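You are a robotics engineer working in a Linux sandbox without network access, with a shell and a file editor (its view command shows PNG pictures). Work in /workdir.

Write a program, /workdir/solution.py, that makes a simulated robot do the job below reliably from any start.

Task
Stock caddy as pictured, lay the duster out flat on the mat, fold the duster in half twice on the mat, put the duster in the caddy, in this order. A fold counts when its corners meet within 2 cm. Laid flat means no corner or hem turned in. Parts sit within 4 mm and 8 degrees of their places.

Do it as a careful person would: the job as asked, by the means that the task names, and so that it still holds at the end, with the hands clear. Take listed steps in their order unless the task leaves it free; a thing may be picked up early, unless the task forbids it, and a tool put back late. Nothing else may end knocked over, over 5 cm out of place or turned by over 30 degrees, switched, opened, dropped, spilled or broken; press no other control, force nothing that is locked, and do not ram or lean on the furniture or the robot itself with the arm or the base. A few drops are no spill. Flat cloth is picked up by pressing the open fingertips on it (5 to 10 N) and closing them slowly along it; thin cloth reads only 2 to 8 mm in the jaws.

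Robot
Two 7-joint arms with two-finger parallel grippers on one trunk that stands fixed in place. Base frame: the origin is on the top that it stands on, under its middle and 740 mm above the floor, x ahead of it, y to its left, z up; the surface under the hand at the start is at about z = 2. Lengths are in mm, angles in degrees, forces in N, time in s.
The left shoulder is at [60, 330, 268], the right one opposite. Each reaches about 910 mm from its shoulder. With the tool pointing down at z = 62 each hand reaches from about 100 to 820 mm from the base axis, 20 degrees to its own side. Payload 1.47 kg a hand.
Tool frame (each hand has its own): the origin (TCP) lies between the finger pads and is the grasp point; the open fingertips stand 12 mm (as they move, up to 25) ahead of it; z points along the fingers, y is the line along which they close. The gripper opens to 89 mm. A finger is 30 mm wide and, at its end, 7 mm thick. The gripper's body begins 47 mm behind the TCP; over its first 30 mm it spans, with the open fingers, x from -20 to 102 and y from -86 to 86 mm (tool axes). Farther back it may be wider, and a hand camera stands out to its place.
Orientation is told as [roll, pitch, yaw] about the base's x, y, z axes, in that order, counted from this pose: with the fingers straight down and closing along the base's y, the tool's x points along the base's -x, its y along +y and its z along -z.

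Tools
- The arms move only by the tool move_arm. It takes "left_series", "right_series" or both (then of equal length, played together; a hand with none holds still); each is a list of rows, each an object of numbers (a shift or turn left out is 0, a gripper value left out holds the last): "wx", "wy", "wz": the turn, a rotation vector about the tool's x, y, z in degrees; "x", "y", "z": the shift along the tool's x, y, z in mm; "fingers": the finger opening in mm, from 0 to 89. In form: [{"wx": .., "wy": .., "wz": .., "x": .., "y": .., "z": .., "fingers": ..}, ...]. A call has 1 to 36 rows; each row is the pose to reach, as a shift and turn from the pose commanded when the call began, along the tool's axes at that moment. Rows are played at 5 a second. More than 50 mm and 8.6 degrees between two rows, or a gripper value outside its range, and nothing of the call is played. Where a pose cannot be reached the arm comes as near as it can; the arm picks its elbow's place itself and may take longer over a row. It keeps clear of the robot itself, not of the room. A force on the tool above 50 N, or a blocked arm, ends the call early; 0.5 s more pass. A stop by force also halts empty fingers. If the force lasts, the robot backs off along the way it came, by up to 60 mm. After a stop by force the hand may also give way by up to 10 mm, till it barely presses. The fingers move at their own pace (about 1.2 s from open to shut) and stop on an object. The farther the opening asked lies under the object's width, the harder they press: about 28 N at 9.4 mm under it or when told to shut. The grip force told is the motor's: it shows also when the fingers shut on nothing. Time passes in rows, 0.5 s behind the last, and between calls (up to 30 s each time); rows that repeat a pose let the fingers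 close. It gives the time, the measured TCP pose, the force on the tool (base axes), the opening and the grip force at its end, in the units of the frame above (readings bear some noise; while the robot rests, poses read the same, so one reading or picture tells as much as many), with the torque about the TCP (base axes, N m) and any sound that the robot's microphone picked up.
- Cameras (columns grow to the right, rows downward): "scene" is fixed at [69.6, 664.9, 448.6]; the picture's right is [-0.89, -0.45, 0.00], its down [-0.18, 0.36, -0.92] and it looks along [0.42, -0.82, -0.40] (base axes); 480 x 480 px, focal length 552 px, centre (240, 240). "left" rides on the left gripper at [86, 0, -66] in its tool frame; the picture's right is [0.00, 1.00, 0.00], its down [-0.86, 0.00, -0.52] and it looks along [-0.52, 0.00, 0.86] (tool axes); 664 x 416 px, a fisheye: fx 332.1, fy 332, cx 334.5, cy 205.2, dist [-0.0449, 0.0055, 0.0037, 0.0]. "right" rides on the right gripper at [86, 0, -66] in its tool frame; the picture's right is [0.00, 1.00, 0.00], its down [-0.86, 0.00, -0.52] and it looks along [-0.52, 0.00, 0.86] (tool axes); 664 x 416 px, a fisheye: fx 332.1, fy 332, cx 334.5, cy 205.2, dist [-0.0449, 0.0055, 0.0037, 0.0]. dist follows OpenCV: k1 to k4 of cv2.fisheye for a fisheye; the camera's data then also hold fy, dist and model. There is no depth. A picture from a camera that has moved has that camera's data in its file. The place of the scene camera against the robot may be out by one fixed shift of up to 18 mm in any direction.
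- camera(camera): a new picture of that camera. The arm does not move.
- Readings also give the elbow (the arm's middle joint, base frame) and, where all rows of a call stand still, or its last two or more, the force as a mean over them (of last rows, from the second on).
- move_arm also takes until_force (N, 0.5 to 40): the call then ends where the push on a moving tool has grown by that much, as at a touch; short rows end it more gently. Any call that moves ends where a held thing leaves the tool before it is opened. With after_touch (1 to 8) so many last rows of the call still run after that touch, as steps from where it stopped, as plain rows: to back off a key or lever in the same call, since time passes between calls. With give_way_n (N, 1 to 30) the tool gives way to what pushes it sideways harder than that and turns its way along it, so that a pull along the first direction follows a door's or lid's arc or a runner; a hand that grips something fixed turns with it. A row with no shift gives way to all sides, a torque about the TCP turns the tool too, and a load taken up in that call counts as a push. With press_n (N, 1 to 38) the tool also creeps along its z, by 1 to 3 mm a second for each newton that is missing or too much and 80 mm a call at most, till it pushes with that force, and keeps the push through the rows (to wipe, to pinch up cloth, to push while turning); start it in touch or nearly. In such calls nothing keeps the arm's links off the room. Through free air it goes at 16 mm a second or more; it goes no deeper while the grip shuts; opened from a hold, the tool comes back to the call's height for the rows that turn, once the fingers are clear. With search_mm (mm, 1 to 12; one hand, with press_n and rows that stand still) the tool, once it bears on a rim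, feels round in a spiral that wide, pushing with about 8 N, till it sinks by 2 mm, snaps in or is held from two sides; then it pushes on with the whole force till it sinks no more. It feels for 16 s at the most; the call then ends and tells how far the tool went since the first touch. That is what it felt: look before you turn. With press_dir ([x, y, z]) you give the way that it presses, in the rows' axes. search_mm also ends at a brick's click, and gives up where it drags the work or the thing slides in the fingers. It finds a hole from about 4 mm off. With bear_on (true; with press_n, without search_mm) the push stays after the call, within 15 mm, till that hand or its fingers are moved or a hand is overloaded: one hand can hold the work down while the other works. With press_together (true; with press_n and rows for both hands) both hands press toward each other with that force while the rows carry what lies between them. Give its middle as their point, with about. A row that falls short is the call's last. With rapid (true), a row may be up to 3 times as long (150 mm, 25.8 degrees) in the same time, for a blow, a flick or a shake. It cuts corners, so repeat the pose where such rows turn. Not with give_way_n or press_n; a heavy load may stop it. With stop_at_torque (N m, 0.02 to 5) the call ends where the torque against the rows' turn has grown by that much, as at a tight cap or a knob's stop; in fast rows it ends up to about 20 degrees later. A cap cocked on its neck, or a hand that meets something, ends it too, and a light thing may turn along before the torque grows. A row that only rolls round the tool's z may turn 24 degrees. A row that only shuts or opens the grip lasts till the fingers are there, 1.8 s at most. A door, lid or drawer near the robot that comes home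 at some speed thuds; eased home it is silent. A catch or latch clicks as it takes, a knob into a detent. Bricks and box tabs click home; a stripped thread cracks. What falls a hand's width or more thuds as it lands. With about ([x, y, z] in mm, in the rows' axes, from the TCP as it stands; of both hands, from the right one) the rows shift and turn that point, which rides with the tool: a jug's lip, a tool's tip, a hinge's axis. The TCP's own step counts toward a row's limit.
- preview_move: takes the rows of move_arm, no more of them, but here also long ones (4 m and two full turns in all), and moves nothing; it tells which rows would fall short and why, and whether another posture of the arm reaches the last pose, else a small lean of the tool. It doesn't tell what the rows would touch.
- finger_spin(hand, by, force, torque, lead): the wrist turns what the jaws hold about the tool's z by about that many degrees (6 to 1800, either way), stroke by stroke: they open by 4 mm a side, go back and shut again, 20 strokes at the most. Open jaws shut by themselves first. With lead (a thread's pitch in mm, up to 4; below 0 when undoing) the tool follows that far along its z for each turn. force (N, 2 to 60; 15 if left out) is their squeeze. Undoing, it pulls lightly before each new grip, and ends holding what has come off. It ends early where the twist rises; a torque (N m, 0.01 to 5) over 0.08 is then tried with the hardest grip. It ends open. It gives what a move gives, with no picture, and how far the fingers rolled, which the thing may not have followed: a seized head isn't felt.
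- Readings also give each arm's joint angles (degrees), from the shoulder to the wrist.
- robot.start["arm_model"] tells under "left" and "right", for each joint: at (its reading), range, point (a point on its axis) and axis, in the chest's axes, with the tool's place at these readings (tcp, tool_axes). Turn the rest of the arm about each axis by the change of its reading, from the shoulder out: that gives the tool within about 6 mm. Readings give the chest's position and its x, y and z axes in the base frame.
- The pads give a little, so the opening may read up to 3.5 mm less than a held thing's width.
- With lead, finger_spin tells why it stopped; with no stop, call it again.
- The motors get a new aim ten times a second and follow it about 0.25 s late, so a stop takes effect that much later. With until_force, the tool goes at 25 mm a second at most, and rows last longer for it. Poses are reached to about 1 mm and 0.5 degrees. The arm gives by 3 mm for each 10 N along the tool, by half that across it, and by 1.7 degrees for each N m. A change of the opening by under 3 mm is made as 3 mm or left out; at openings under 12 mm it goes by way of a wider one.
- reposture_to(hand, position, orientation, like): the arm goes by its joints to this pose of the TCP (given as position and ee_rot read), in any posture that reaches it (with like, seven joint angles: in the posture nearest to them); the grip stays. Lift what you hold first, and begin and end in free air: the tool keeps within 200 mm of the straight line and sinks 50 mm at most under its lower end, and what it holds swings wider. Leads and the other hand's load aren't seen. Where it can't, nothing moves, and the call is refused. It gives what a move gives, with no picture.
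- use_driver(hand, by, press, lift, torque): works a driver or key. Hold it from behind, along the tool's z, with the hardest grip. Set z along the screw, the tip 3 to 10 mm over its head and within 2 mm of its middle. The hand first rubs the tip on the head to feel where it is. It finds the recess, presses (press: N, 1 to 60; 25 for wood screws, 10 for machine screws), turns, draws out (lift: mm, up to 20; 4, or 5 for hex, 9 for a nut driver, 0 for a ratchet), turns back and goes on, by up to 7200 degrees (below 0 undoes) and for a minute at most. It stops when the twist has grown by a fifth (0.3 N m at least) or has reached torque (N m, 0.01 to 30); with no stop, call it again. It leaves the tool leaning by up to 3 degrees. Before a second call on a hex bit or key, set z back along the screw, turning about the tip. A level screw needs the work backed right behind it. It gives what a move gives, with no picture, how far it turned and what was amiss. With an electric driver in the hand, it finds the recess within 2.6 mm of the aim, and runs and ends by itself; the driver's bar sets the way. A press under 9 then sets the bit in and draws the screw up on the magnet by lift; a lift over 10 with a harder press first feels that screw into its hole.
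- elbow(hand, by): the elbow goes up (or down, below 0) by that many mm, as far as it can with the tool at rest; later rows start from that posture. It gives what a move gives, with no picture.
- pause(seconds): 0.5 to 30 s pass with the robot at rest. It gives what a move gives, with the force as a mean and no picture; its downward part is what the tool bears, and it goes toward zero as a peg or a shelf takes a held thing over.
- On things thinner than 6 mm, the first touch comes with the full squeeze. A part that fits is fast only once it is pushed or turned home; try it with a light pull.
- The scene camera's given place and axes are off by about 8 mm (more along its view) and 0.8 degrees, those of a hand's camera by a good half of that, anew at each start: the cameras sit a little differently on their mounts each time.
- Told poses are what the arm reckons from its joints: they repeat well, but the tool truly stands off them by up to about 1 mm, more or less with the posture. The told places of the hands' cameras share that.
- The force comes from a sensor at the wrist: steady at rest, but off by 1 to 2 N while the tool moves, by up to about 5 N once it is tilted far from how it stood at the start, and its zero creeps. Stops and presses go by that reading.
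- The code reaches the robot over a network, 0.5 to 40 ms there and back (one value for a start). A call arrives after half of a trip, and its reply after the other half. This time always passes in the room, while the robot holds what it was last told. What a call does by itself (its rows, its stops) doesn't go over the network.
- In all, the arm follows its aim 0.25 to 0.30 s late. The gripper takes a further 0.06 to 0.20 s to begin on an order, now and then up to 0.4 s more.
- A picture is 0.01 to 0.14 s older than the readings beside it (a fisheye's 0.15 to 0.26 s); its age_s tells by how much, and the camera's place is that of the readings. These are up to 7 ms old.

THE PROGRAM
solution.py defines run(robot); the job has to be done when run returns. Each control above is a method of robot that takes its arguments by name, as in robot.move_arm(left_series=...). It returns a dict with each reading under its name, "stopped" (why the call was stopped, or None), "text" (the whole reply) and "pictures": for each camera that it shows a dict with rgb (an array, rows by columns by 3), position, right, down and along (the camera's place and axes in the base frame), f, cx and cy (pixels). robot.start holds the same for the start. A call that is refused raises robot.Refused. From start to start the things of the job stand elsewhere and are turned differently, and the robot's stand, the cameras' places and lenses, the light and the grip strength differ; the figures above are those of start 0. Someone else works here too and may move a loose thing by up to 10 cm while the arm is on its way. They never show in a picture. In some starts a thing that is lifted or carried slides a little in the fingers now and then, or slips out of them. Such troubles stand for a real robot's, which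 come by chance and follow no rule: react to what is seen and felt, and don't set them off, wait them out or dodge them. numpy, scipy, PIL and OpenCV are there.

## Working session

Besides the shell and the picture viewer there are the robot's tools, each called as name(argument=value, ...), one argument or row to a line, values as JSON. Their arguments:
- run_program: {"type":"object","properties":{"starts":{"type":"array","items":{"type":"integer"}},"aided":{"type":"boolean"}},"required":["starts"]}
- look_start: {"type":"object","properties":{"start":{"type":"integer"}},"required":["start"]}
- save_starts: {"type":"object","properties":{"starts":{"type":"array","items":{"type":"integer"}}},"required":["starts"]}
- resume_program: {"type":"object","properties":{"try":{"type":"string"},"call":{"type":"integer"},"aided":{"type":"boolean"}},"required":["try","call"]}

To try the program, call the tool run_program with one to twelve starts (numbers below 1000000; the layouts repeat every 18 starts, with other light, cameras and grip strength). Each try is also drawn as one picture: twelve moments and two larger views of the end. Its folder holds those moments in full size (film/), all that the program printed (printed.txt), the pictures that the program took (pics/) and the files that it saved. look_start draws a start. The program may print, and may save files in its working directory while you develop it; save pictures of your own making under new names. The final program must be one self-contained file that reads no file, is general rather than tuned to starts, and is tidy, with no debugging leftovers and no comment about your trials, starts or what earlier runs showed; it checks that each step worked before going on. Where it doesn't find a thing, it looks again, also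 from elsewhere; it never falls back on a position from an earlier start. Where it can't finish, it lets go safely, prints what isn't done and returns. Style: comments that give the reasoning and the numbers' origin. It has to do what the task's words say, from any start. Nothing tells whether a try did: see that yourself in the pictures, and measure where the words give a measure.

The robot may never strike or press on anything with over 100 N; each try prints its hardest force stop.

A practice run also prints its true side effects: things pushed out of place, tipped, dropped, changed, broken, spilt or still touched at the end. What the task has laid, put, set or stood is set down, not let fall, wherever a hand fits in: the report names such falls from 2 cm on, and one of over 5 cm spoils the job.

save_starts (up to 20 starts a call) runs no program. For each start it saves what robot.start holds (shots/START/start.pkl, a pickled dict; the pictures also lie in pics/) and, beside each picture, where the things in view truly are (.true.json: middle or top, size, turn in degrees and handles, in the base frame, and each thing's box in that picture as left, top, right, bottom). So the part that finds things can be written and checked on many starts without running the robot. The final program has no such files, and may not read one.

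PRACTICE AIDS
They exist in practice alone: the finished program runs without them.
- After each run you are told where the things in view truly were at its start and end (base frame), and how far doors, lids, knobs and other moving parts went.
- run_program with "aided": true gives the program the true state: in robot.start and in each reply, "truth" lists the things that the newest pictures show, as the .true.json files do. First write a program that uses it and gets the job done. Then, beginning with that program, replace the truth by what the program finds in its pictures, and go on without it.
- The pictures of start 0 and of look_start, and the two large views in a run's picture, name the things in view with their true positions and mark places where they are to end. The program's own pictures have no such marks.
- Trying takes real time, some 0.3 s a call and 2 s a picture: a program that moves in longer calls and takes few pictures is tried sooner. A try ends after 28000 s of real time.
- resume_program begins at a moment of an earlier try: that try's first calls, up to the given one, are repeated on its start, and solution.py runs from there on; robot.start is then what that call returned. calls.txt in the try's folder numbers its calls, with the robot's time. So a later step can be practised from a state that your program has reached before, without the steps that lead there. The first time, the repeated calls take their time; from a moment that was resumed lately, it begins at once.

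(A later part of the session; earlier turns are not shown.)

```bash
cd /workdir && cat dev/p8*.py dev/p9*.py
```

```text
# ---------------------------------------------------------------------------------------------
# Handling the duster
# ---------------------------------------------------------------------------------------------

PINCH = 30.0        # the opening from which a pleat is pinched up beside a hem
WIDE_PINCH = 41.0   # from this one, three strips wide, the two strips nearest to the middle rise
PINCH_FORCE = 8.0   # within the 5 to 10 N advised
PIN_FORCE = 5.0     # one fingertip holds the cloth down with this while the other moves
LIGHT_FORCE = 3.0   # enough for the fingertips to take the cloth along
INSET = 22.0        # this far inside a hem, both open fingertips stand on the cloth
SIDES = {"left": 1, "right": -1}
CLEAR_Z = 110.0     # an empty hand passes over the duster at this height
FIRM_PLEAT = 1.55   # a pleat reads 2 mm in the jaws; what reads less is a bare edge, and slips


def tips_at(point, z, yaw, lean=(0.0, 0.0)):
    """The pose that has the shut fingertips at height z over a point."""
    pose = Pose(at_height(point, z), yaw, lean)
    return pose.moved(-tip_reach(0) * pose.axes[:, 2])


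def touching(point, yaw, lean=(0.0, 0.0)):
    """The pose that has the fingertips on the cloth; leaning, they stand on one end of their 30 mm edge."""
    pose = tips_at(point, CLOTH_Z, yaw, lean)
    return pose.moved(15 * pose.axes[:, 0] * np.clip(10 * pose.axes[2, 0], -1, 1))


def closing(opening):
    """The openings, 3 mm apart, by which fingertips on the cloth gather a whole number of strips from each side.

    Gathering more would raise the next strip on one side only, and the pleat would be off its line.
    """
    end = opening % (2 * STRIP)
    if end < 12:
        return [*np.arange(opening - 3, 11, -3), 6.0, 0.0, 0.0, 0.0]
    return [*np.linspace(opening, end, int(opening - end) // 3 + 1)[1:], end, end, end]


def finger_rows(opening, openings, still=0):
    """Rows that slide the fingers over the cloth; `still` is the side of the tool's y whose finger stays put.

    The tool follows fingertips that draw back as they open. The tiny shifts make the rows timed; plain ones
    would move the fingers at full speed.
    """
    return [{"fingers": float(f), "y": still * float(opening - f) / 2,
             "z": max(tip_reach(opening) - tip_reach(f), 0.0) + 0.01 * k} for k, f in enumerate(openings)]


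def middle_of(station):
    return np.mean([pose.position[:2] for pose in station.values()], axis=0)


class ClothHands:
    """The moves that all work on the duster is made of. A station is a pose for each hand that takes part."""

    def __init__(self, bench):
        self.bench, self.arms = bench, bench.arms

    def leeway(self, stations, opening=PINCH):
        """How far a series of stations stays from the arms' limits, the furniture and the other arm."""
        arms, margins = self.arms, []
        # A hand that holds the cloth can't unwind its wrist on the way.
        wound = {h: arms.unwound(h, pose).yaw - pose.yaw for h, pose in stations[0].items()}
        between = [{h: a[h].toward(b[h], share) for h in a} for a, b in zip(stations, stations[1:])
                   for share in np.linspace(0, 1, 2 + int(dist(middle_of(a), middle_of(b)) // 25))[1:-1]]
        for station in stations + between:
            margins.append(arms.gap(**{h: station.get(h, self.bench.parking(h)) for h in HANDS}))
            for hand, pose in station.items():
                points = hand_points(pose, opening)
                margins += [arms.ease(hand, pose), self.bench.room(points), self.bench.caddy_room(points),
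                            WRIST_RANGE - abs(pose.yaw + wound[hand] - arms.mid_yaw(hand, pose.position))]
            if min(margins) < 0:
                break
        return min(margins)

    def best(self, plans, opening=PINCH):
        """Of (merit, stations, plan), the plan of most merit that the arms have room for, or None.

        Checking the room takes time, so `stations` is a function that gives them, if any. 20 mm of room is plenty.
        """
        most, chosen = -np.inf, None
        for merit, stations, plan in sorted(plans, key=lambda plan: -plan[0]):
            if merit > most and (series := stations()) and (room := self.leeway(series, opening)) > 0:
                if merit - max(20 - room, 0) / 10 > most:
                    most, chosen = merit - max(20 - room, 0) / 10, plan
        return chosen

    def viewpoint(self, hand, eye):
        """The pose for a view from `eye`, or from near it, that is clear of all else and needs least turning."""
        options = []
        for aside in ((0, 0, 0), (70, 0, 0), (70, -70, 0), (70, 70, 0), (140, 0, 0), (140, -100, 0)):
            for yaw in range(0, 360, 15):
                # With this tilt what lies under the camera shows above the picture's middle, clear of the fingers.
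                tilt = 23.0 + np.degrees(bearing(yaw) @ aside[:2] / eye[2])
                pose = self.arms.unwound(hand, camera_pose(eye + aside, yaw, tilt))
                options.append((abs(pose.yaw - self.arms.aim[hand].yaw) + 3 * np.linalg.norm(aside)
                                + 30 * max(30 - self.leeway([{hand: pose}], OPEN), 0), pose))
        return min(options, key=lambda option: option[0])[1]

    def look(self, middle, height=430.0, z=CLOTH_Z):
        """The duster, seen from straight above; where it isn't, the mat and the table beside it are tried."""
        places = [self.bench.mat.world(place) for place in ((0, 0), (0, 350), (-60, -300), (200, 400))]
        sheet = None
        for _ in range(3 + len(places)):
            hand = "left" if middle[1] > -260 and self.arms.radius("left", middle) > 260 else "right"
            self.bench.park(other(hand))
            self.bench.move(hand, self.viewpoint(hand, at_height(middle, height)), CLEAR_Z, fingers=OPEN)
            view = self.bench.look(hand)
            found = find_duster(view)
            if found is not None:
                sheet = Sheet(view, found, z)
                if dist(sheet.middle, middle[:2]) < (100 if sheet.whole else 15):
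                    break
                middle = sheet.middle
            elif places:
                middle, height = places.pop(0), 480.0
        if not sheet:
            raise Trouble("the duster was not found")
        pw(self.arms,'LOOK %.2f'%sheet.share)  #DBG
        log('   ',sheet.is_flat(),*sheet.dbg,np.array(sheet.box).round(),sheet.size.round(),[round(c.flaw,1) for c in sheet.corners if c.flaw<5])  #DBG
        return sheet

    def approach(self, station, opening, holding):
        """Bring the hands down until their fingertips touch the cloth; gives the torques felt before that."""
        arms = self.arms
        if not holding:
            for hand in set(HANDS) - set(station):
                self.bench.park(hand)
            # Each hand may stand where the other has to go; then one clears out first.
            if len(station) == 2 and max(arms.gap(**{h: station[h].at_z(CLEAR_Z)}) for h in HANDS) < 60:
                self.bench.park("left")
        for hand in sorted(station, key=lambda h: -arms.gap(**{h: station[h]})):
            self.bench.move(hand, station[hand].at_z(CLEAR_Z), CLEAR_Z, fingers=opening)
            arms.square_up(hand)
        arms.go_both({h: [pose.moved(UP * 45)] for h, pose in station.items()})
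        arms.call("pause", seconds=0.5)
        idle = {h: arms.torque(h) for h in station}
        for hand, pose in station.items():
            arms.follow({hand: [pose.moved(UP * -8)]}, step=5.0, until_force=2.5)
        return idle

    def pinch(self, station, opening=PINCH, holding=()):
        """Press the open fingertips on the cloth and close them along it; gives the hands that stayed empty."""
        arms = self.arms
        self.level(self.approach(station, opening, holding), opening)
        arms.press(dict.fromkeys(station, finger_rows(opening, closing(opening))), PINCH_FORCE)
        self.shut(station)
        return [hand for hand in station if not self.holds(hand, FIRM_PLEAT)]

    def shut(self, hands):
        """Take the push off the fingertips, so that they drag no more cloth along, and shut them on the pleat."""
        arms = self.arms
        o=[arms.opening(h) for h in hands]  #DBG
        arms.follow({h: [arms.aim[h].moved(UP * 2)] for h in hands})
        arms.follow({h: [arms.aim[h].moved(UP * z) for z in (0, 0, 0, 2, 3)] for h in hands}, fingers=0)
        pw(arms,'pinched %s from %s'%([arms.opening(h) for h in hands],o))  #DBG

    def level(self, idle, opening):
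        """Tilt the pressing hands till both fingertips bear.

        A third of a degree lifts one of them off; across a step between layers it takes several degrees.
        """
        arms = self.arms
        tilts, steps, turned = (dict.fromkeys(idle, value) for value in (0.0, 0.0, False))
        L=[]  #DBG
        for _ in range(6):
            arms.press({h: [{"wx": tilt}] * 3 for h, tilt in tilts.items()}, PINCH_FORCE)
            for h in idle:
                # The load's lever, as a share of the way from the middle to a fingertip.
                uneven = (arms.torque(h) - idle[h]) @ arms.aim[h].axes[:, 0] * 1000 / PINCH_FORCE / (opening / 2 + 3)
                L.append('%s%.1f'%(h[0],uneven))  #DBG
                tilts[h] = 0.0
                if abs(uneven) > 0.5:
                    turned[h] |= uneven * steps[h] < 0
                    size = np.clip(abs(steps[h]) * (0.5 if turned[h] else 2.0), 0.35, 2.0)
                    tilts[h] = steps[h] = float(size * np.sign(uneven))
            if not any(tilts.values()):
                break
        log('  level',*L)  #DBG

    def holds(self, hand, least=0.9):
        return self.arms.opening(hand) > least

    def carry(self, stations, step=28.0):
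        self.arms.go_both({h: [station[h] for station in stations] for h in stations[0]}, step=step)
        if not all(self.holds(hand) for hand in stations[0]):
            raise Trouble("the duster slipped out")

    def rise(self, hands):
        self.arms.go_both({h: [self.arms.aim[h].at_z(max(CLEAR_Z, self.arms.aim[h].position[2]))] for h in hands})

    def release(self, hands, opening=40.0):
        """Open the fingers lightly pressed on the cloth, which spreads the pleat out again."""
        self.arms.press(dict.fromkeys(hands, [{"fingers": f} for f in (0.0, 0.0, opening)]), LIGHT_FORCE)
        pw(self.arms,'released')  #DBG
        self.rise(hands)

    def tauten(self, most):
        """Draw the hands apart, by `most` at most, until the cloth between them is just taut; gives by how much."""
        arms = self.arms
        before = arms.aim["left"].position - arms.aim["right"].position
        along, gained = at_height(unit(before[:2]), 0.0), 0.0
        arms.call("pause", seconds=0.5)
        slack = (arms.force("right") - arms.force("left")) @ along / 2
        for _ in range(4):
            arms.follow({h: [arms.aim[h].moved(side * (most - gained) / 2 * along)] for h, side in SIDES.items()},
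                        step=4.0, until_force=2.0)
            stopped = arms.stopped
            arms.call("pause", seconds=0.5)
            gained = (arms.aim["left"].position - arms.aim["right"].position - before) @ along
            tension = (arms.force("right") - arms.force("left")) @ along / 2 - slack
            log('  taut %.0f + %.0f of %.0f tension %.1f (%.1f)'%(before@along,gained,most,tension,slack),bool(stopped))  #DBG
            # The sensor errs by as much while the tool moves, so only a pull that lasts at rest counts.
            if tension > 0.6 or not stopped:
                break
        # The two arms give by 0.3 mm for each newton.
        return gained - 2.0 - 0.6 * tension

    def set_down(self):
        """After a mishap: lay down whatever still hangs from a hand, and let go of it there."""
        arms = self.arms
        for hand in sorted(HANDS, key=lambda h: arms.opening(h) < 20 and self.holds(h)):
            now = arms.aim[hand]
            if arms.opening(hand) < 20 and self.holds(hand) and now.position[2] > 60:
                ends = [tips_at(now.position[:2] + reach * bearing(way), 15.0, now.yaw)
                        for reach in (0.8 * now.position[2], 0.4 * now.position[2], 0.0) for way in range(0, 360, 30)]
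                if arms.opening(other(hand)) > 20:
                    with suppress(Trouble):
                        self.bench.park(other(hand))
                arms.follow({hand: [next((end for end in ends if self.leeway([{hand: end}]) > 15), ends[-1])]})
            arms.set_fingers([hand], max(arms.opening(hand) // 1, 40.0))
            arms.follow({hand: [arms.aim[hand].at_z(max(CLEAR_Z, arms.aim[hand].position[2]))]})

    def slide(self, start, end):
        """Press the shut fingertips on the cloth and draw it over the table, from one station to another."""
        arms = self.arms
        self.approach(start, 0.0, ())
        arms.press({h: [{"z": 0.0}] * 2 for h in start}, LIGHT_FORCE)
        shifts = {h: end[h].position - start[h].position for h in start}
        count = min(int(max(map(np.linalg.norm, shifts.values())) // 12) + 1, 35)
        shares = [*np.arange(1, count + 1) / count, 1.0]
        arms.press({h: arms.rows(h, [arms.aim[h].moved(shifts[h] * share) for share in shares]) for h in start},
                   LIGHT_FORCE)
        pw(arms,'slid %s %s'%(arms.stopped,[arms.force(h) for h in start]))  #DBG
        self.rise(start)


# ---------------------------------------------------------------------------------------------
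# Opening the duster
# ---------------------------------------------------------------------------------------------

TRAIL_LEAN = 20.0   # the fingers point back along cloth that they draw, so it isn't kinked at their tips
HEM_SPAN = SIDE - 2 * INSET
FLAP = 13.0         # a hem pinched at the inset hangs this far out of the jaws
SPLAY_LOSS = 30.0   # fingers that lean apart pinch with the inner ends of their tips, 15 mm from the middle
HANG_Z = 335.0      # held beside two corners, the cloth hangs 245 mm down; held anyhow, up to this much
HANG_AT = np.array([335.0, 90.0])  # here it can be turned round clear of the leaflet and the arms
TO_MAT = -90        # the course from the free part of the table to the mat

# A place to pinch, the corner of the outline that it lies in if there is a clean one, and what it promises.
Hold = namedtuple("Hold", "point tip corner merit")


class Pair(namedtuple("Pair", "middle heading span splay twists")):
    """Two hands on one line of the cloth, which runs with that heading from the right hand to the left one.

    They lean apart by `splay` to make room for their wrists; `twists` are their yaws less the heading.
    """

    def hands(self, lean):
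        along = bearing(self.heading)
        return {h: (self.middle + side * self.span / 2 * along, self.heading + self.twists[h],
                    np.add(lean, lean_toward(-side * along, self.splay))) for h, side in SIDES.items()}

    def touching(self, lean=(0.0, 0.0)):
        return {h: touching(*place) for h, place in self.hands(lean).items()}

    def at(self, z, shift=(0.0, 0.0), lean=(0.0, 0.0)):
        return {h: tips_at(point + shift, z, yaw, tilt) for h, (point, yaw, tilt) in self.hands(lean).items()}

    def lifted(self):
        """The pair as it is carried, with some slack."""
        return self._replace(span=0.95 * (self.span - SPLAY_LOSS * (self.splay > 0)))

    def spans_hem(self):
        """Whether the taut line between the carrying hands is as long as a hem that is all there."""
        return abs(self.span + SPLAY_LOSS * (self.splay > 0) - HEM_SPAN) < 20


def twist_choices():
    """A hand pinches the same pleat with its camera on either side."""
    return [dict(zip(HANDS, halves)) for halves in product((0.0, 180.0), repeat=2)]


class Opener(ClothHands):
    """Opens the heap.

    Hung taut from two places and drawn down over the table, the cloth shows its own corners at the tail end.
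    Hung from two of those, it lies open.
    """

    def __init__(self, bench):
        super().__init__(bench)
        self.tail = None         # the direction in which the part that hung lowest was laid
        self.sound_head = False  # whether the hem opposite is known to have nothing turned in
        self.last_share = 0.0    # how much of it showed before it was last taken up
        self.chance = np.random.default_rng(0)  # breaks ties, so that a hold that fails isn't tried for ever

    def take(self, station, inward):
        """Pinch the cloth up; a hand that stays empty tries again, wider and farther inside."""
        empty = self.pinch(station)
        if empty:
            self.release(empty)
            again = {h: station[h].moved(at_height(4 * unit(inward - station[h].position[:2]), 0.0)) for h in empty}
            self.pinch(again, WIDE_PINCH, holding=set(station) - set(empty))
        if not all(self.holds(hand, FIRM_PLEAT) for hand in station):
            raise Trouble("the fingers came up empty")

    def holds_on(self, sheet):
        corners = [corner for corner in sheet.corners if corner.flaw < 3.0]
        places = [(corner.point, corner) for corner in corners]
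        places += [(tip, None) for tip in sheet.tips() if all(dist(tip, corner.point) > 30 for corner in corners)]
        # Where the last step gained nothing, the corners in sight are the wrong ones; the tail hides others.
        tail_merit = 6.0 if sheet.share < min(self.last_share + 0.06, 0.6) else 2.0 * sheet.hidden
        for tip, corner in places:
            merit = 0.3 * self.chance.random()
            if corner:
                # A blunt corner of the open duster is turned in, and a pinch there would keep it so.
                merit += max(0.8 * min(3.5 - corner.flaw, 2.5) - 1.2 * (corner.blunt > 9 and sheet.share > 0.8), 0)
            if self.tail is not None:
                way = sheet.outline @ self.tail
                merit += tail_merit * (tip @ self.tail - way.min()) / np.ptp(way)
            yield Hold(sheet.inside(tip, INSET), tip, corner, merit)

    def trail_plans(self, sheet, holds):
        """Ways to hang the duster from one hand and draw it away from the robot, beside the leaflet."""
        back = lean_toward((-1, 0), TRAIL_LEAN)

        def stations(hand, grip, quarter, far, lane):
            yaw = wrap(180 + quarter, self.arms.mid_yaw(hand, np.array([350, lane])))
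            return [{hand: pose} for pose in (
                grip, grip.at_z(150), tips_at((180, lane), 375, yaw, back), tips_at((190, lane), 330, yaw, back),
                tips_at((far - 70, lane), 35, yaw, back / 2), tips_at((far, lane), 8, yaw))]

        for hold in holds:
            # In a heap no corner looks clean; what sticks out farthest is most likely one.
            merit = dist(hold.tip, sheet.middle) / 20 + hold.merit / 4 + hold.point[0] / 80
            inward = heading(sheet.middle - hold.point)
            for hand, quarter, lean, far, aside in product(HANDS, (0, 180), (0, 14, -14), (560, 510), (0, 50)):
                grip = touching(hold.point, inward + quarter, lean_toward(bearing(inward), lean))
                lane = max(self.bench.mat.y + self.bench.leaflet[1] + 60, 70) + aside
                plan = partial(stations, hand, self.arms.unwound(hand, grip), quarter, far, lane)
                yield merit + far / 100 - aside / 100 - abs(lean) / 20, plan, plan

    def trail(self, sheet, holds):
        plan = self.best(self.trail_plans(sheet, holds))
        if not plan:
            raise Trouble("no hand can get at the duster")
        stations = plan()
        log('TRAIL',[{h:(p.position.astype(int).tolist(),int(p.yaw)) for h,p in st.items()} for st in (stations[0],stations[-1])])  #DBG
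        self.take(stations[0], sheet.middle)
        self.tail, self.last_share = None, sheet.share
        self.carry(stations[1:3])
        self.arms.call("pause", seconds=0.5)
        pw(self.arms,'hanging')  #DBG
        self.carry(stations[3:])
        self.release(stations[0])
        self.tail, self.sound_head = np.array([-1.0, 0.0]), False
        return middle_of(stations[-1]) + 110 * self.tail

    def lift_stations(self, pair, goal):
        """From the pinch up to where the duster hangs free, with its line turned to the heading `goal`."""
        turn_by = wrap(goal - pair.heading)
        pair = pair._replace(heading=goal - turn_by)
        return [pair.touching(), pair.lifted().at(130.0), *(
            pair.lifted()._replace(heading=pair.heading + share * turn_by).at(
                130 + share * (HANG_Z - 130), share * (HANG_AT - pair.middle))
            for share in (1 / 3, 2 / 3, 1))]

    def pair_merit(self, sheet, first, second):
        """How likely two holds are the ends of a hem that has the cloth on its left."""
        span, outward = dist(first.point, second.point), -leftward(unit(second.point - first.point))
        # What lies right of the line ends up as a flap; where it reaches far, the line is likely a diagonal.
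        flap = sheet.share_beyond(first.point + INSET * outward, outward)
        across = np.interp(((sheet.outline - first.point) @ outward).max(), (40, 65), (0, 1))
        too_long = max(dist(first.tip, second.tip) - SIDE - 4, span - HEM_SPAN - 18, 0)
        # Where most of the cloth shows, a short hem has an end turned in.
        too_short = max(SIDE - 10 - dist(first.tip, second.tip), 0) * (sheet.share > 0.75)
        if span < 88 or flap > min(0.35 * sheet.share, 0.2):
            return None
        return (first.merit + second.merit + min(span, HEM_SPAN) / 60 - min(too_long / 8 + too_short / 10, 4)
                - 12 * flap - 2 * across)

    def pair_plans(self, sheet):
        """Ways to take the duster in both hands, with the course on which it is then laid."""
        for first, second in permutations(self.holds_on(sheet), 2):
            merit, line = self.pair_merit(sheet, first, second), second.point - first.point
            if merit is None:
                continue
            # A pleat runs along the hem where that shows, and else along the line.
            hems = first.corner and first.corner.ahead, second.corner and -second.corner.behind
            in_line = [hem is not None and hem @ unit(line) > 0.7 for hem in hems]
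            slants = [wrap(heading(hem) - heading(line)) if fits else 0.0 for hem, fits in zip(hems, in_line)]
            # Hung from both ends of a hem it will come down open; so then it is laid toward the mat.
            whole_hem = all(in_line) and sheet.share > 0.6 and abs(dist(first.tip, second.tip) - SIDE + 10) < 22
            # A hem known to be sound outweighs the tail's: the mat's edge will turn out what is tucked in there.
            sound = self.sound_head and self.tail is not None and leftward(unit(line)) @ self.tail > 0.7
            promise = 2 + (5.5 * sheet.hidden + 0.5) * (sound and sheet.share > 0.75)
            for way, halves, splay, to_mat in product((1, -1), twist_choices(), (0, 8, 16, 24), {False, whole_hem}):
                twists = {h: halves[h] + slant for h, slant in zip(("right", "left")[::way], slants)}
                pair = Pair(first.point + line / 2, heading(way * line), np.linalg.norm(line), splay, twists)
                course = TO_MAT if to_mat else 90 - 90 * way
                turn_by = abs(wrap(course + 90 * way - pair.heading))
                if turn_by < 125 and (not to_mat or self.can_lay_on_mat(way, splay > 0, *halves.values())):
                    # A camera between the hands leaves fewer ways to lay the cloth down.
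                    cramped = 0.3 * ((halves["left"] == 0) + (halves["right"] != 0))
                    # The hem that leads now is likely to be taken the same way round for the way to the mat.
                    dead_end = not any(self.can_lay_on_mat(way, False, *both.values()) for both in twist_choices())
                    yield (merit + promise * to_mat - splay / 16 - turn_by / 200 - cramped - 2.5 * dead_end,
                           partial(self.lift_stations, pair, course + 90 * way), (pair, way, course))

    @cache
    def can_lay_on_mat(self, way, splayed, *twists):
        span = HEM_SPAN - 8 - SPLAY_LOSS * splayed  # the least at which a whole hem comes taut
        pair = Pair(HANG_AT, TO_MAT + 90 * way, span, 16 * splayed, dict(zip(HANDS, twists)))
        return bool(self.best(self.lay_plans(pair, TO_MAT)))

    def lay_places(self, course):
        """Where a lay may end, with the merit of each place."""
        mat = self.bench.mat
        if course == TO_MAT:
            # A hem that lies on the table can't be drawn up the mat's edge, so it is put down beyond that.
            for x, over in product((20, 5, -10), (110, 85, 60, 160, 210)):
                yield x / 60 - abs(over - 110) / 100, mat.world((x, MAT_SIZE[1] / 2 - over))
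        else:
            for x, y in product(range(200, 560, 30), mat.y + np.arange(160, 500, 35)):
                # Both hands get at all four corners if its middle comes to lie near (400, 80).
                if (astray := (x, y) - 115 * bearing(course) - (400, 80))[0] ** 2 < 80 ** 2:
                    yield -np.linalg.norm(astray * (2, 1)) / 150, np.array([x, y])

    def lay_plans(self, pair, course):
        """Ways to draw the hanging duster down over the table, with room for its tail."""
        forward = bearing(course)
        back, ahead = lean_toward(-forward, TRAIL_LEAN), lean_toward(forward, 15.0)

        def stations(laid, travel, lean):
            # Hung from a hem, its tail touches with the hands at 225 to 255 mm. Through that range they glide, which
            # sweeps the tail back before it can buckle under. Then they come down as fast as they go forward.
            drop, glide, sink = (260, min(travel - 207, 105), 34) if pair.spans_hem() else (min(travel - 25, 305), 9, 9)
            path = ((-travel, HANG_Z, lean * back), (5 - travel, drop, lean * back),
                    (5 - travel + glide, drop - sink, lean * back),
                    (glide + drop - sink - travel - 24, FLAP + 16, lean * back), (0, FLAP + 12, ahead),
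                    # Dragged on, the flap would be turned in; so the hands come down backward, which turns it out.
                    (0, FLAP + 4, ahead), (-FLAP, 9, 0 * ahead))
            return [pair.at(HANG_Z), *(laid.at(z, x * forward, tilt) for x, z, tilt in path)]

        for (merit, end), travel, lean, splay in product(self.lay_places(course), (360, 335, 310, 285), (1, 0),
                                                         {0, 16, pair.splay}):
            # The tail needs room, and so does the stretching of the hem afterward.
            area = [end + x * forward + side * (pair.span / 2 + wider) * leftward(forward)
                    for x, wider in ((25 - travel, 0), (75 * (course != TO_MAT), 45 * (course == 0)))
                    for side in (-1, 1)]
            if self.bench.room(at_height(area, 0.0)) > 0:
                plan = partial(stations, pair._replace(middle=end, splay=splay), travel, lean)
                yield merit + travel / 70 + lean / 3 - splay / 12, plan, plan

    def lay(self, pair, way, course, sheet):
        stations = self.lift_stations(pair, course + 90 * way)
        log('PAIR way %d course %d span %.0f splay %d'%(way,course,pair.span,pair.splay),{h:(p.position[:2].astype(int).tolist(),int(p.yaw),near(self.arms,p.position)) for h,p in stations[0].items()})  #DBG
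        self.take(stations[0], sheet.middle)
        self.tail, self.last_share = None, sheet.share
        self.carry(stations[1:])
        span = pair.lifted().span
        span += self.tauten(340.0 - span)
        pw(self.arms,'hanging')  #DBG
        # Now that the line is taut, the pleats run along it.
        twists = {h: 180.0 * np.round(twist / 180) for h, twist in pair.twists.items()}
        pair = Pair(HANG_AT, course + 90 * way, span, pair.splay, twists)
        for slack in (0, 8, 16):
            if plan := self.best(self.lay_plans(pair._replace(span=span - slack), course)):
                break
        else:
            raise Trouble("there is no room to lay the duster down")
        stations = plan()
        log('  lay',[{h[0]:p.position.astype(int).tolist() for h,p in st.items()} for st in (stations[1],stations[-1])])  #DBG
        self.carry(stations[1:2])
        self.arms.call("pause", seconds=0.7)
        self.carry(stations[2:-2])
        self.carry(stations[-2:], step=6.0)
        # A pleat of a single layer reads under 3.4 mm.
        self.sound_head = course != TO_MAT and pair.spans_hem() and max(map(self.arms.opening, HANDS)) < 3.4
        self.release(HANDS)
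        self.tail = -bearing(course)
        return middle_of(stations[-1]) + 100 * self.tail

    def open_further(self, sheet):
        """One step toward an open duster; gives about where it then lies. A heap is too small for two hands."""
        plan = self.best(self.pair_plans(sheet)) if self.tail is not None or sheet.share > 0.3 else None
        return self.lay(*plan, sheet) if plan else self.trail(sheet, self.holds_on(sheet))

    def unfold(self, sheet):
        """Taken by its edges, a folded duster would stay folded; so its top layer is lifted by the middle."""
        points = sheet.box.world(np.array([(0, 0), (0, 30), (0, -30), (30, 0), (-30, 0)]))
        return self.trail(sheet, [Hold(point, sheet.middle, None, 0.0) for point in points])
```

```bash
cd /workdir && cat dev/q0*.py dev/p1*.py
```

```text
# ---------------------------------------------------------------------------------------------
# Laying the duster flat on the mat
# ---------------------------------------------------------------------------------------------

class Flattener(Opener):
    """Takes the last ridges out of the open duster and draws it onto the mat."""

    def place(self):
        """Where its middle is to lie: near the mat's, but with its corner clear of the right arm's column."""
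        corner = self.bench.mat.world((-SIDE / 2, -SIDE / 2))
        return self.bench.mat.world(np.full(2, np.clip(110 - self.arms.radius("right", corner), 6, 24)))

    def on_mat(self, points):
        return (np.abs(self.bench.mat.local(points)) < MAT_SIZE / 2 - 3).all()

    def stretch_plans(self, sheet, hem):
        """Ways to press on both corners of a hem and draw them out and apart, till they face the other two."""
        corners = np.roll(sheet.quad, -hem, axis=0)
        # A corner may have no more than its flap free, so the fingertips stand at its very edge.
        points = [sheet.inside(corner + 14 * unit(far - corner), 7.0) for corner, far in (corners[:2], corners[1::-1])]
        along = unit(corners[2] - corners[3])
        forward = -leftward(along)

        def stations(way, twists, hem_middle, lean):
            line = way * (points[1] - points[0])
            start = Pair(np.mean(points, axis=0), heading(line), np.linalg.norm(line), 0, twists)
            angle = wrap(heading(way * along), start.heading)
            # The fingers end 10 mm farther apart than the hem lets them, slipping on it, so that it is taut.
            end = Pair(hem_middle - 7 * forward, angle, SIDE - 28 + 10, 0,
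                       {h: twist + start.heading - angle for h, twist in twists.items()})
            return [pair.touching(lean_toward(forward, lean)) for pair in (start, end)]

        for way, twists, drag, lean in product((1, -1), twist_choices(), (30, 20, 10, 3), (0, 15)):
            hem_middle = corners[2:].mean(0) + (SIDE + drag) * forward
            if drag < 5 or not self.on_mat(sheet.outline) or self.on_mat(hem_middle + 4 * forward):
                plan = partial(stations, way, twists, hem_middle, lean)
                yield drag / 10 - lean / 20, plan, plan

    def stretch(self, sheet, hem):
        """Gives where the duster then lies, or None if the hands have no room for it."""
        plan = self.best(self.stretch_plans(sheet, hem), 0.0)
        log('STRETCH',hem,plan and [{h[0]:p.position[:2].astype(int).tolist() for h,p in st.items()} for st in plan()])  #DBG
        if not plan:
            return None
        self.slide(*plan())
        return middle_of(plan()[1]) - SIDE / 2 * bearing(90 * hem)

    def draw_plans(self, sheet):
        """Ways to draw the open duster toward its place. Drawn from straight ahead of its middle, it doesn't turn."""
        def room(shift):
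            return self.bench.room(at_height(sheet.outline[::20] + shift, 0.0))

        whole = self.place() - sheet.box[:2]
        least = min(room(0), room(whole), 3) - 3
        toward_arm = self.arms.base["right"] - self.place()
        for shift in whole * list(product((1, 0.6, 0), (1, 0.6, 0.3, 0))):
            # The way along x counts double: there is more room for it before the duster is beside an arm.
            gain = np.abs(shift) @ (2, 1) / (np.abs(whole) @ (2, 1))
            if gain < 0.15 or min(room(share * shift) for share in np.linspace(0, 1, 9)) < least:
                continue
            ahead = shift / np.abs(Frame(0, 0, sheet.box.angle).local(shift)).max()
            for lead, hand, yaw, lean in product((120, 95, 70), HANDS, range(0, 360, 60), (0, 20)):
                start = touching(sheet.middle + lead * ahead, yaw, lean_toward(toward_arm, lean))
                start = self.arms.unwound(hand, start)
                stations = [{hand: start}, {hand: start.moved(at_height(shift, 0.0))}]
                merit = 2 * gain + lead / 30 - lean / 60 - abs(start.yaw - self.arms.aim[hand].yaw) / 600
                yield merit, stations.copy, stations

    def draw(self, sheet):
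        """Gives where the duster then lies, or None if it can't be drawn onto the mat as it is.

        Its right hem has to be on the mat already. The mat's edge turns out what is tucked under behind that.
        """
        leading = self.bench.mat.local(sheet.quad[[0, 3]])[:, 1].max()
        if self.on_mat(sheet.outline) or leading > MAT_SIZE[1] / 2 - 8:
            return None
        stations = self.best(self.draw_plans(sheet), 0.0)
        log('DRAW',stations and [{h[0]:p.position[:2].astype(int).tolist() for h,p in st.items()} for st in stations])  #DBG
        if not stations:
            return None
        self.slide(*stations)
        return sheet.middle + middle_of(stations[1]) - middle_of(stations[0])

    def remedies(self, sheet, head):
        """What may help the duster as it shows, best first: (name, how often it is worth trying, step).

        Stretching takes out ridges, which cost up to a quarter of its area, but nothing that is turned in.
        """
        if head is not None and sheet.share > 0.72:
            yield "head", 1, partial(self.stretch, sheet, head)
        if sheet.share > 0.8:
            yield "draw", 3, partial(self.draw, sheet)
        if sheet.share > 0.85 and self.on_mat(sheet.middle) and all(sheet.sharp):
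            # A hem is drawn taut itself, and less firmly the two that it pulls along.
            short = np.maximum(SIDE - 8 - sheet.hems, 0)
            hems = sorted(range(4), key=lambda k: -short[k] - 0.7 * (short[k - 1] + short[k - 3]))
            for hem in hems:
                yield hem, 1, partial(self.stretch, sheet, hem)
            yield "shortest", 1, partial(self.stretch, sheet, hems[0])

    def smooth(self, sheet):
        """Work on the duster that was just laid for as long as that may help; gives the last sight of it."""
        tried = Counter()
        head = None if self.tail is None else round(heading(-self.tail) / 90) % 4
        while not (sheet.is_flat() and self.on_mat(sheet.outline)):
            for name, most, step in self.remedies(sheet, head):
                if tried[name] < most and (middle := step()) is not None:
                    tried[name] += 1
                    break
            else:
                break
            sheet = self.look(middle)
        return sheet


# ---------------------------------------------------------------------------------------------
# Poses and motion
# ---------------------------------------------------------------------------------------------

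TOOL_DOWN = np.diag([-1.0, 1.0, -1.0])    # the tool's axes at roll = pitch = yaw = 0
CAMERA_AT = np.array([86.0, 0.0, -66.0])  # a hand camera in its tool frame
CAMERA_TILT = 31.0                        # it looks this far across the tool's z
ROW_TURN = 8.0                            # a row may turn 8.6 degrees
WRIST_RANGE = 165.0                       # the last joint ends at 175 degrees
OPEN = 89.0
# From the arm model: the sixth joint lies 247 mm behind the TCP and 76 mm aside, toward the base,
# and the elbow's range lets it be 139 to 648 mm from the shoulder.
WRIST_BEHIND, WRIST_OFFSET, STRETCH = 247.0, 76.0, (135.0, 640.0)
SHOULDER_Z, UPPER_ARM, FOREARM = 268.0, 298.0, 351.0


class Pose(namedtuple("Pose", "position yaw lean")):
    """A tool pose: fingers down, turned by yaw, then leant by a level rotation vector."""

    def __new__(cls, position, yaw, lean=(0.0, 0.0)):
        return super().__new__(cls, np.array(position, float), float(yaw), np.array(lean, float))

    @property
    def axes(self):
        return turn([*self.lean, 0.0]) @ turn([0.0, 0.0, self.yaw]) @ TOOL_DOWN

    @classmethod
    def from_axes(cls, position, axes):
        pivot = np.cross(-UP, axes[:, 2])
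        angle = np.degrees(np.arctan2(np.linalg.norm(pivot), -axes[2, 2]))
        lean = angle * unit(pivot)
        return cls(position, heading(-(turn(-lean) @ axes)[:, 0]), lean[:2])

    def moved(self, shift):
        return Pose(self.position + shift, self.yaw, self.lean)

    def at(self, position):
        return Pose(position, self.yaw, self.lean)

    def at_z(self, z):
        return self.at(at_height(self.position, z))

    def toward(self, other, share):
        return Pose(*(a + share * (b - a) for a, b in zip(self, other)))


def lean_toward(direction, angle):
    """The lean that makes the fingers point that far toward a level direction."""
    return -angle * leftward(unit(np.asarray(direction)[:2]))


def camera_pose(camera, yaw, tilt=CAMERA_TILT):
    """The tool pose that puts its camera at a point; with the full tilt it looks straight down."""
    pose = Pose(camera, yaw, lean_toward(bearing(yaw), -tilt))
    return pose.moved(-pose.axes @ CAMERA_AT)


def tip_reach(opening):
    """How far the fingertips stand ahead of the TCP: 12 when open, 25 when shut, along an arc."""
    return float(np.interp(opening, [0, 20, 40, 60, 75, 89], [25.0, 24.5, 23.0, 20.0, 16.5, 12.0]))


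class Arms:
    """Both arms, driven by absolute poses; keeps the newest readings."""

    def __init__(self, robot):
        self.robot = robot
        self.reading = dict(robot.start)
        self.stopped = None
        self.base = {h: np.array(robot.start["arm_model"][h]["point"][0][:2]) for h in HANDS}
        self.aim = {h: self.pose(h) for h in HANDS}  # the pose last commanded, which rows count from

    def call(self, control, **arguments):
        if time.time()-T0>CAP: raise TimeUp  #DBG
        try:
            reply = getattr(self.robot, control)(**arguments)
        except self.robot.Refused as why:
            raise Trouble(f"{control} was refused: {why}") from None
        self.reading.update(reply)
        self.stopped = reply["stopped"]
        return reply

    def opening(self, hand):
        return self.reading[hand + "_opening"]

    def squeeze(self, hand):
        return self.reading[hand + "_finger_force"]

    def force(self, hand):
        return np.array(self.reading[hand + "_force"])

    def torque(self, hand):
        return np.array(self.reading[hand + "_ft_torque"])

    def radius(self, hand, point):
        return dist(point[:2], self.base[hand])

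    def mid_yaw(self, hand, point):
        """The yaw that has the last joint in mid-range: the camera faces away from the arm's base."""
        return heading(point[:2] - self.base[hand]) + (180.0 if hand == "left" else -180.0)

    def wrist(self, hand, point, yaw):
        """About how far from its middle the last joint stands at such a pose."""
        return abs(wrap(yaw - self.mid_yaw(hand, np.asarray(point))))

    def stretch(self, hand, pose):
        """How far the upright arm's sixth joint is from its shoulder."""
        flange = pose.position - WRIST_BEHIND * pose.axes[:, 2]
        return float(np.hypot(self.radius(hand, flange) - WRIST_OFFSET, flange[2] - SHOULDER_Z))

    def ease(self, hand, pose):
        """How far a pose is from the limits of the upright arm, in mm or degrees; below 0 it is beyond one."""
        flange, stretch = pose.position - WRIST_BEHIND * pose.axes[:, 2], self.stretch(hand, pose)
        return min(self.radius(hand, flange) - 160, stretch - STRETCH[0], STRETCH[1] - stretch,
                   WRIST_RANGE - self.wrist(hand, flange, pose.yaw))

    def drawn_in(self, hand, pose):
        """The pose, moved toward the arm's base as far as it takes to reach it at its height."""
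        inward = at_height(unit(self.base[hand] - pose.position[:2]), 0.0)
        while self.stretch(hand, pose) > STRETCH[1] and self.radius(hand, pose.position) > 400:
            pose = pose.moved(3 * inward)
        return pose

    def drawn_out(self, hand, pose):
        """The pose, moved away from the arm's base till the elbow can bend far enough for it."""
        outward = at_height(unit(pose.position[:2] - self.base[hand]), 0.0)
        while self.stretch(hand, pose) < STRETCH[0] + 4:
            pose = pose.moved(2 * outward)
        return pose

    def spheres(self, hand, pose):
        """Middles and radii of spheres round the upright arm; the joints' housings stand out sideways."""
        shoulder = at_height(self.base[hand], SHOULDER_Z)
        flange = pose.position - WRIST_BEHIND * pose.axes[:, 2]
        outward = at_height(unit((flange - shoulder)[:2]), 0.0)
        wrist = flange - WRIST_OFFSET * unit(outward - pose.axes[:, 2] * (outward @ pose.axes[:, 2]))
        stretch, line = dist(wrist, shoulder), unit(wrist - shoulder)
        along = np.clip((stretch ** 2 + UPPER_ARM ** 2 - FOREARM ** 2) / (2 * stretch), -UPPER_ARM, UPPER_ARM)
        elbow = shoulder + along * line + np.sqrt(UPPER_ARM ** 2 - along ** 2) * np.cross(line, np.cross(UP, outward))
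        middles = [*np.linspace(shoulder, shoulder - UP * 200, 3), *np.linspace(shoulder, elbow, 4)[1:],
                   *np.linspace(elbow, wrist, 5)[1:], *np.linspace(flange, pose.position, 4),
                   *(pose.position + pose.axes @ part for part in (CAMERA_AT, (0, 45, -50), (0, -45, -50)))]
        return np.array(middles), np.array([140, 65, 65, 100, 100, 110, 70, 70, 70, 90, 55, 55, 55, 30, 35, 40, 40])

    def gap(self, **poses):
        """The room between the arms, with the hands at these poses or else where they are."""
        (a, ra), (b, rb) = (self.spheres(h, poses.get(h, self.aim[h])) for h in HANDS)
        return float((np.linalg.norm(a[:, None] - b, axis=2) - ra[:, None] - rb).min())

    def pose(self, hand):
        """The measured pose. Its yaw counts whole turns, so that no move winds past the wrist's stop."""
        axes = Rotation.from_euler("xyz", self.reading[hand + "_ee_rot"], degrees=True).as_matrix()
        pose = Pose.from_axes(self.reading[hand + "_position"], axes @ TOOL_DOWN)
        joint = self.reading[hand + "_joint angles"][6] * (1 if hand == "left" else -1)
        return Pose(pose.position, wrap(pose.yaw, self.mid_yaw(hand, pose.position) + joint), pose.lean)

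    def unwound(self, hand, pose):
        return Pose(pose.position, wrap(pose.yaw, self.mid_yaw(hand, pose.position)), pose.lean)

    def rows(self, hand, poses, fingers=None):
        now = self.aim[hand]
        back = now.axes.T
        rows = []
        for pose in poses:
            shift = back @ (pose.position - now.position)
            twist = Rotation.from_matrix(back @ pose.axes).as_rotvec(degrees=True)
            row = dict(zip(("x", "y", "z", "wx", "wy", "wz"), map(float, (*shift, *twist))))
            rows.append(row if fingers is None else dict(row, fingers=float(fingers)))
        return rows

    def follow(self, paths, step=45.0, fingers=None, **options):
        """Move through way poses, {hand: [pose, ...]}, `step` mm a row; two hands keep in step."""
        tracks = {h: [self.aim[h]] for h in paths}
        for goals in zip(*paths.values()):
            legs = {h: (tracks[h][-1], self.unwound(h, goal)) for h, goal in zip(paths, goals)}
            count = int(np.ceil(max(max(
                dist(a.position, b.position) / step,
                np.hypot(b.yaw - a.yaw, dist(a.lean, b.lean) * 1.1) / ROW_TURN, 0.01)
                for a, b in legs.values())))
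            for h, (a, b) in legs.items():
                tracks[h] += [a.toward(b, k / count) for k in range(1, count + 1)]
        tracks = {h: track[1:] for h, track in tracks.items()}
        while True:
            # A call has 36 rows at most, and its turn must stay under half a revolution.
            count = min(36, *(len(track) for track in tracks.values()))
            while any(abs(track[count - 1].yaw - track[0].yaw) > 150 for track in tracks.values()):
                count -= 1
            series = {h + "_series": self.rows(h, track[:count], fingers) for h, track in tracks.items()}
            self.call("move_arm", **series, **options)
            ends = {h: track[count - 1] for h, track in tracks.items()}
            tracks = {h: track[count:] for h, track in tracks.items()}
            self.track_aims(ends)
            if self.stopped or any(self.missed(h, end) for h, end in ends.items()):
                return False
            if not any(tracks.values()):
                return True

    def track_aims(self, goals):
        """The arm ends up to 1 mm beside its aim, at random; so trust the goal, unless it gave up on it."""
        for hand, goal in goals.items():
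            now = self.pose(hand)
            goal = Pose(goal.position, wrap(goal.yaw, now.yaw), goal.lean)
            off = self.stopped or dist(now.position, goal.position) > 4 or self.missed(hand, goal)
            self.aim[hand] = goal.toward(now, 1.0 if off else 0.2)

    def missed(self, hand, goal):
        now = self.pose(hand)
        twist = np.degrees(Rotation.from_matrix(now.axes.T @ goal.axes).magnitude())
        return dist(now.position, goal.position) > 8 or twist > 4

    def go(self, hand, *poses, **options):
        self.go_both({hand: poses}, **options)

    def go_both(self, paths, **options):
        if not self.follow(paths, **options):
            raise Trouble(f"{' and '.join(paths)} hand did not arrive: {self.stopped or 'out of reach'}")

    def can_reach(self, hand, *poses):
        """Ask the robot whether the way through these poses is open to the arm."""
        track = [self.aim[hand]]
        for pose in poses:
            a, b = track[-1], self.unwound(hand, pose)
            count = int(abs(b.yaw - a.yaw) // 60) + 1
            track += [a.toward(b, k / count) for k in range(1, count + 1)]
        reply = self.robot.preview_move(**{hand + "_series": self.rows(hand, track[1:])})
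        return "fall short" not in reply["text"]

    def square_up(self, hand, tolerance=30.0):
        """Undo the elbow's drift, which brings joints to their stops and swings the wrist toward the other arm."""
        joints, pose = self.reading[hand + "_joint angles"], self.aim[hand]
        if max(abs(joints[2]), abs(joints[4])) > tolerance:
            side = 1 if hand == "left" else -1
            upright = [-side * heading(pose.position[:2] - self.base[hand]), 0.0, 0.0, joints[3], 0.0, joints[5],
                       side * (pose.yaw - self.mid_yaw(hand, pose.position))]
            angles = Rotation.from_matrix(pose.axes @ TOOL_DOWN).as_euler("xyz", degrees=True)
            t=self.reading['t']  #DBG
            try:
                self.call("reposture_to", hand=hand, position=pose.position.tolist(), orientation=angles.tolist(),
                          like=[float(angle) for angle in upright])
            except Trouble as why:
                log(why)  #DBG
                return
            show(self,hand,'squared from %s in %.1f'%(np.round(joints),self.reading['t']-t))  #DBG
            self.track_aims({hand: pose})

    def set_fingers(self, hands, opening, **options):
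        self.call("move_arm", **{h + "_series": [{"fingers": float(opening)}] for h in hands}, **options)

    def press(self, rows, force, **options):
        """Play rows, {hand: [row, ...]}, while the tools press along their z; they end where that took them."""
        reply = self.call("move_arm", **{h + "_series": rows[h] for h in rows}, press_n=force, **options)
        self.aim.update({h: self.pose(h) for h in rows})
        return reply
```

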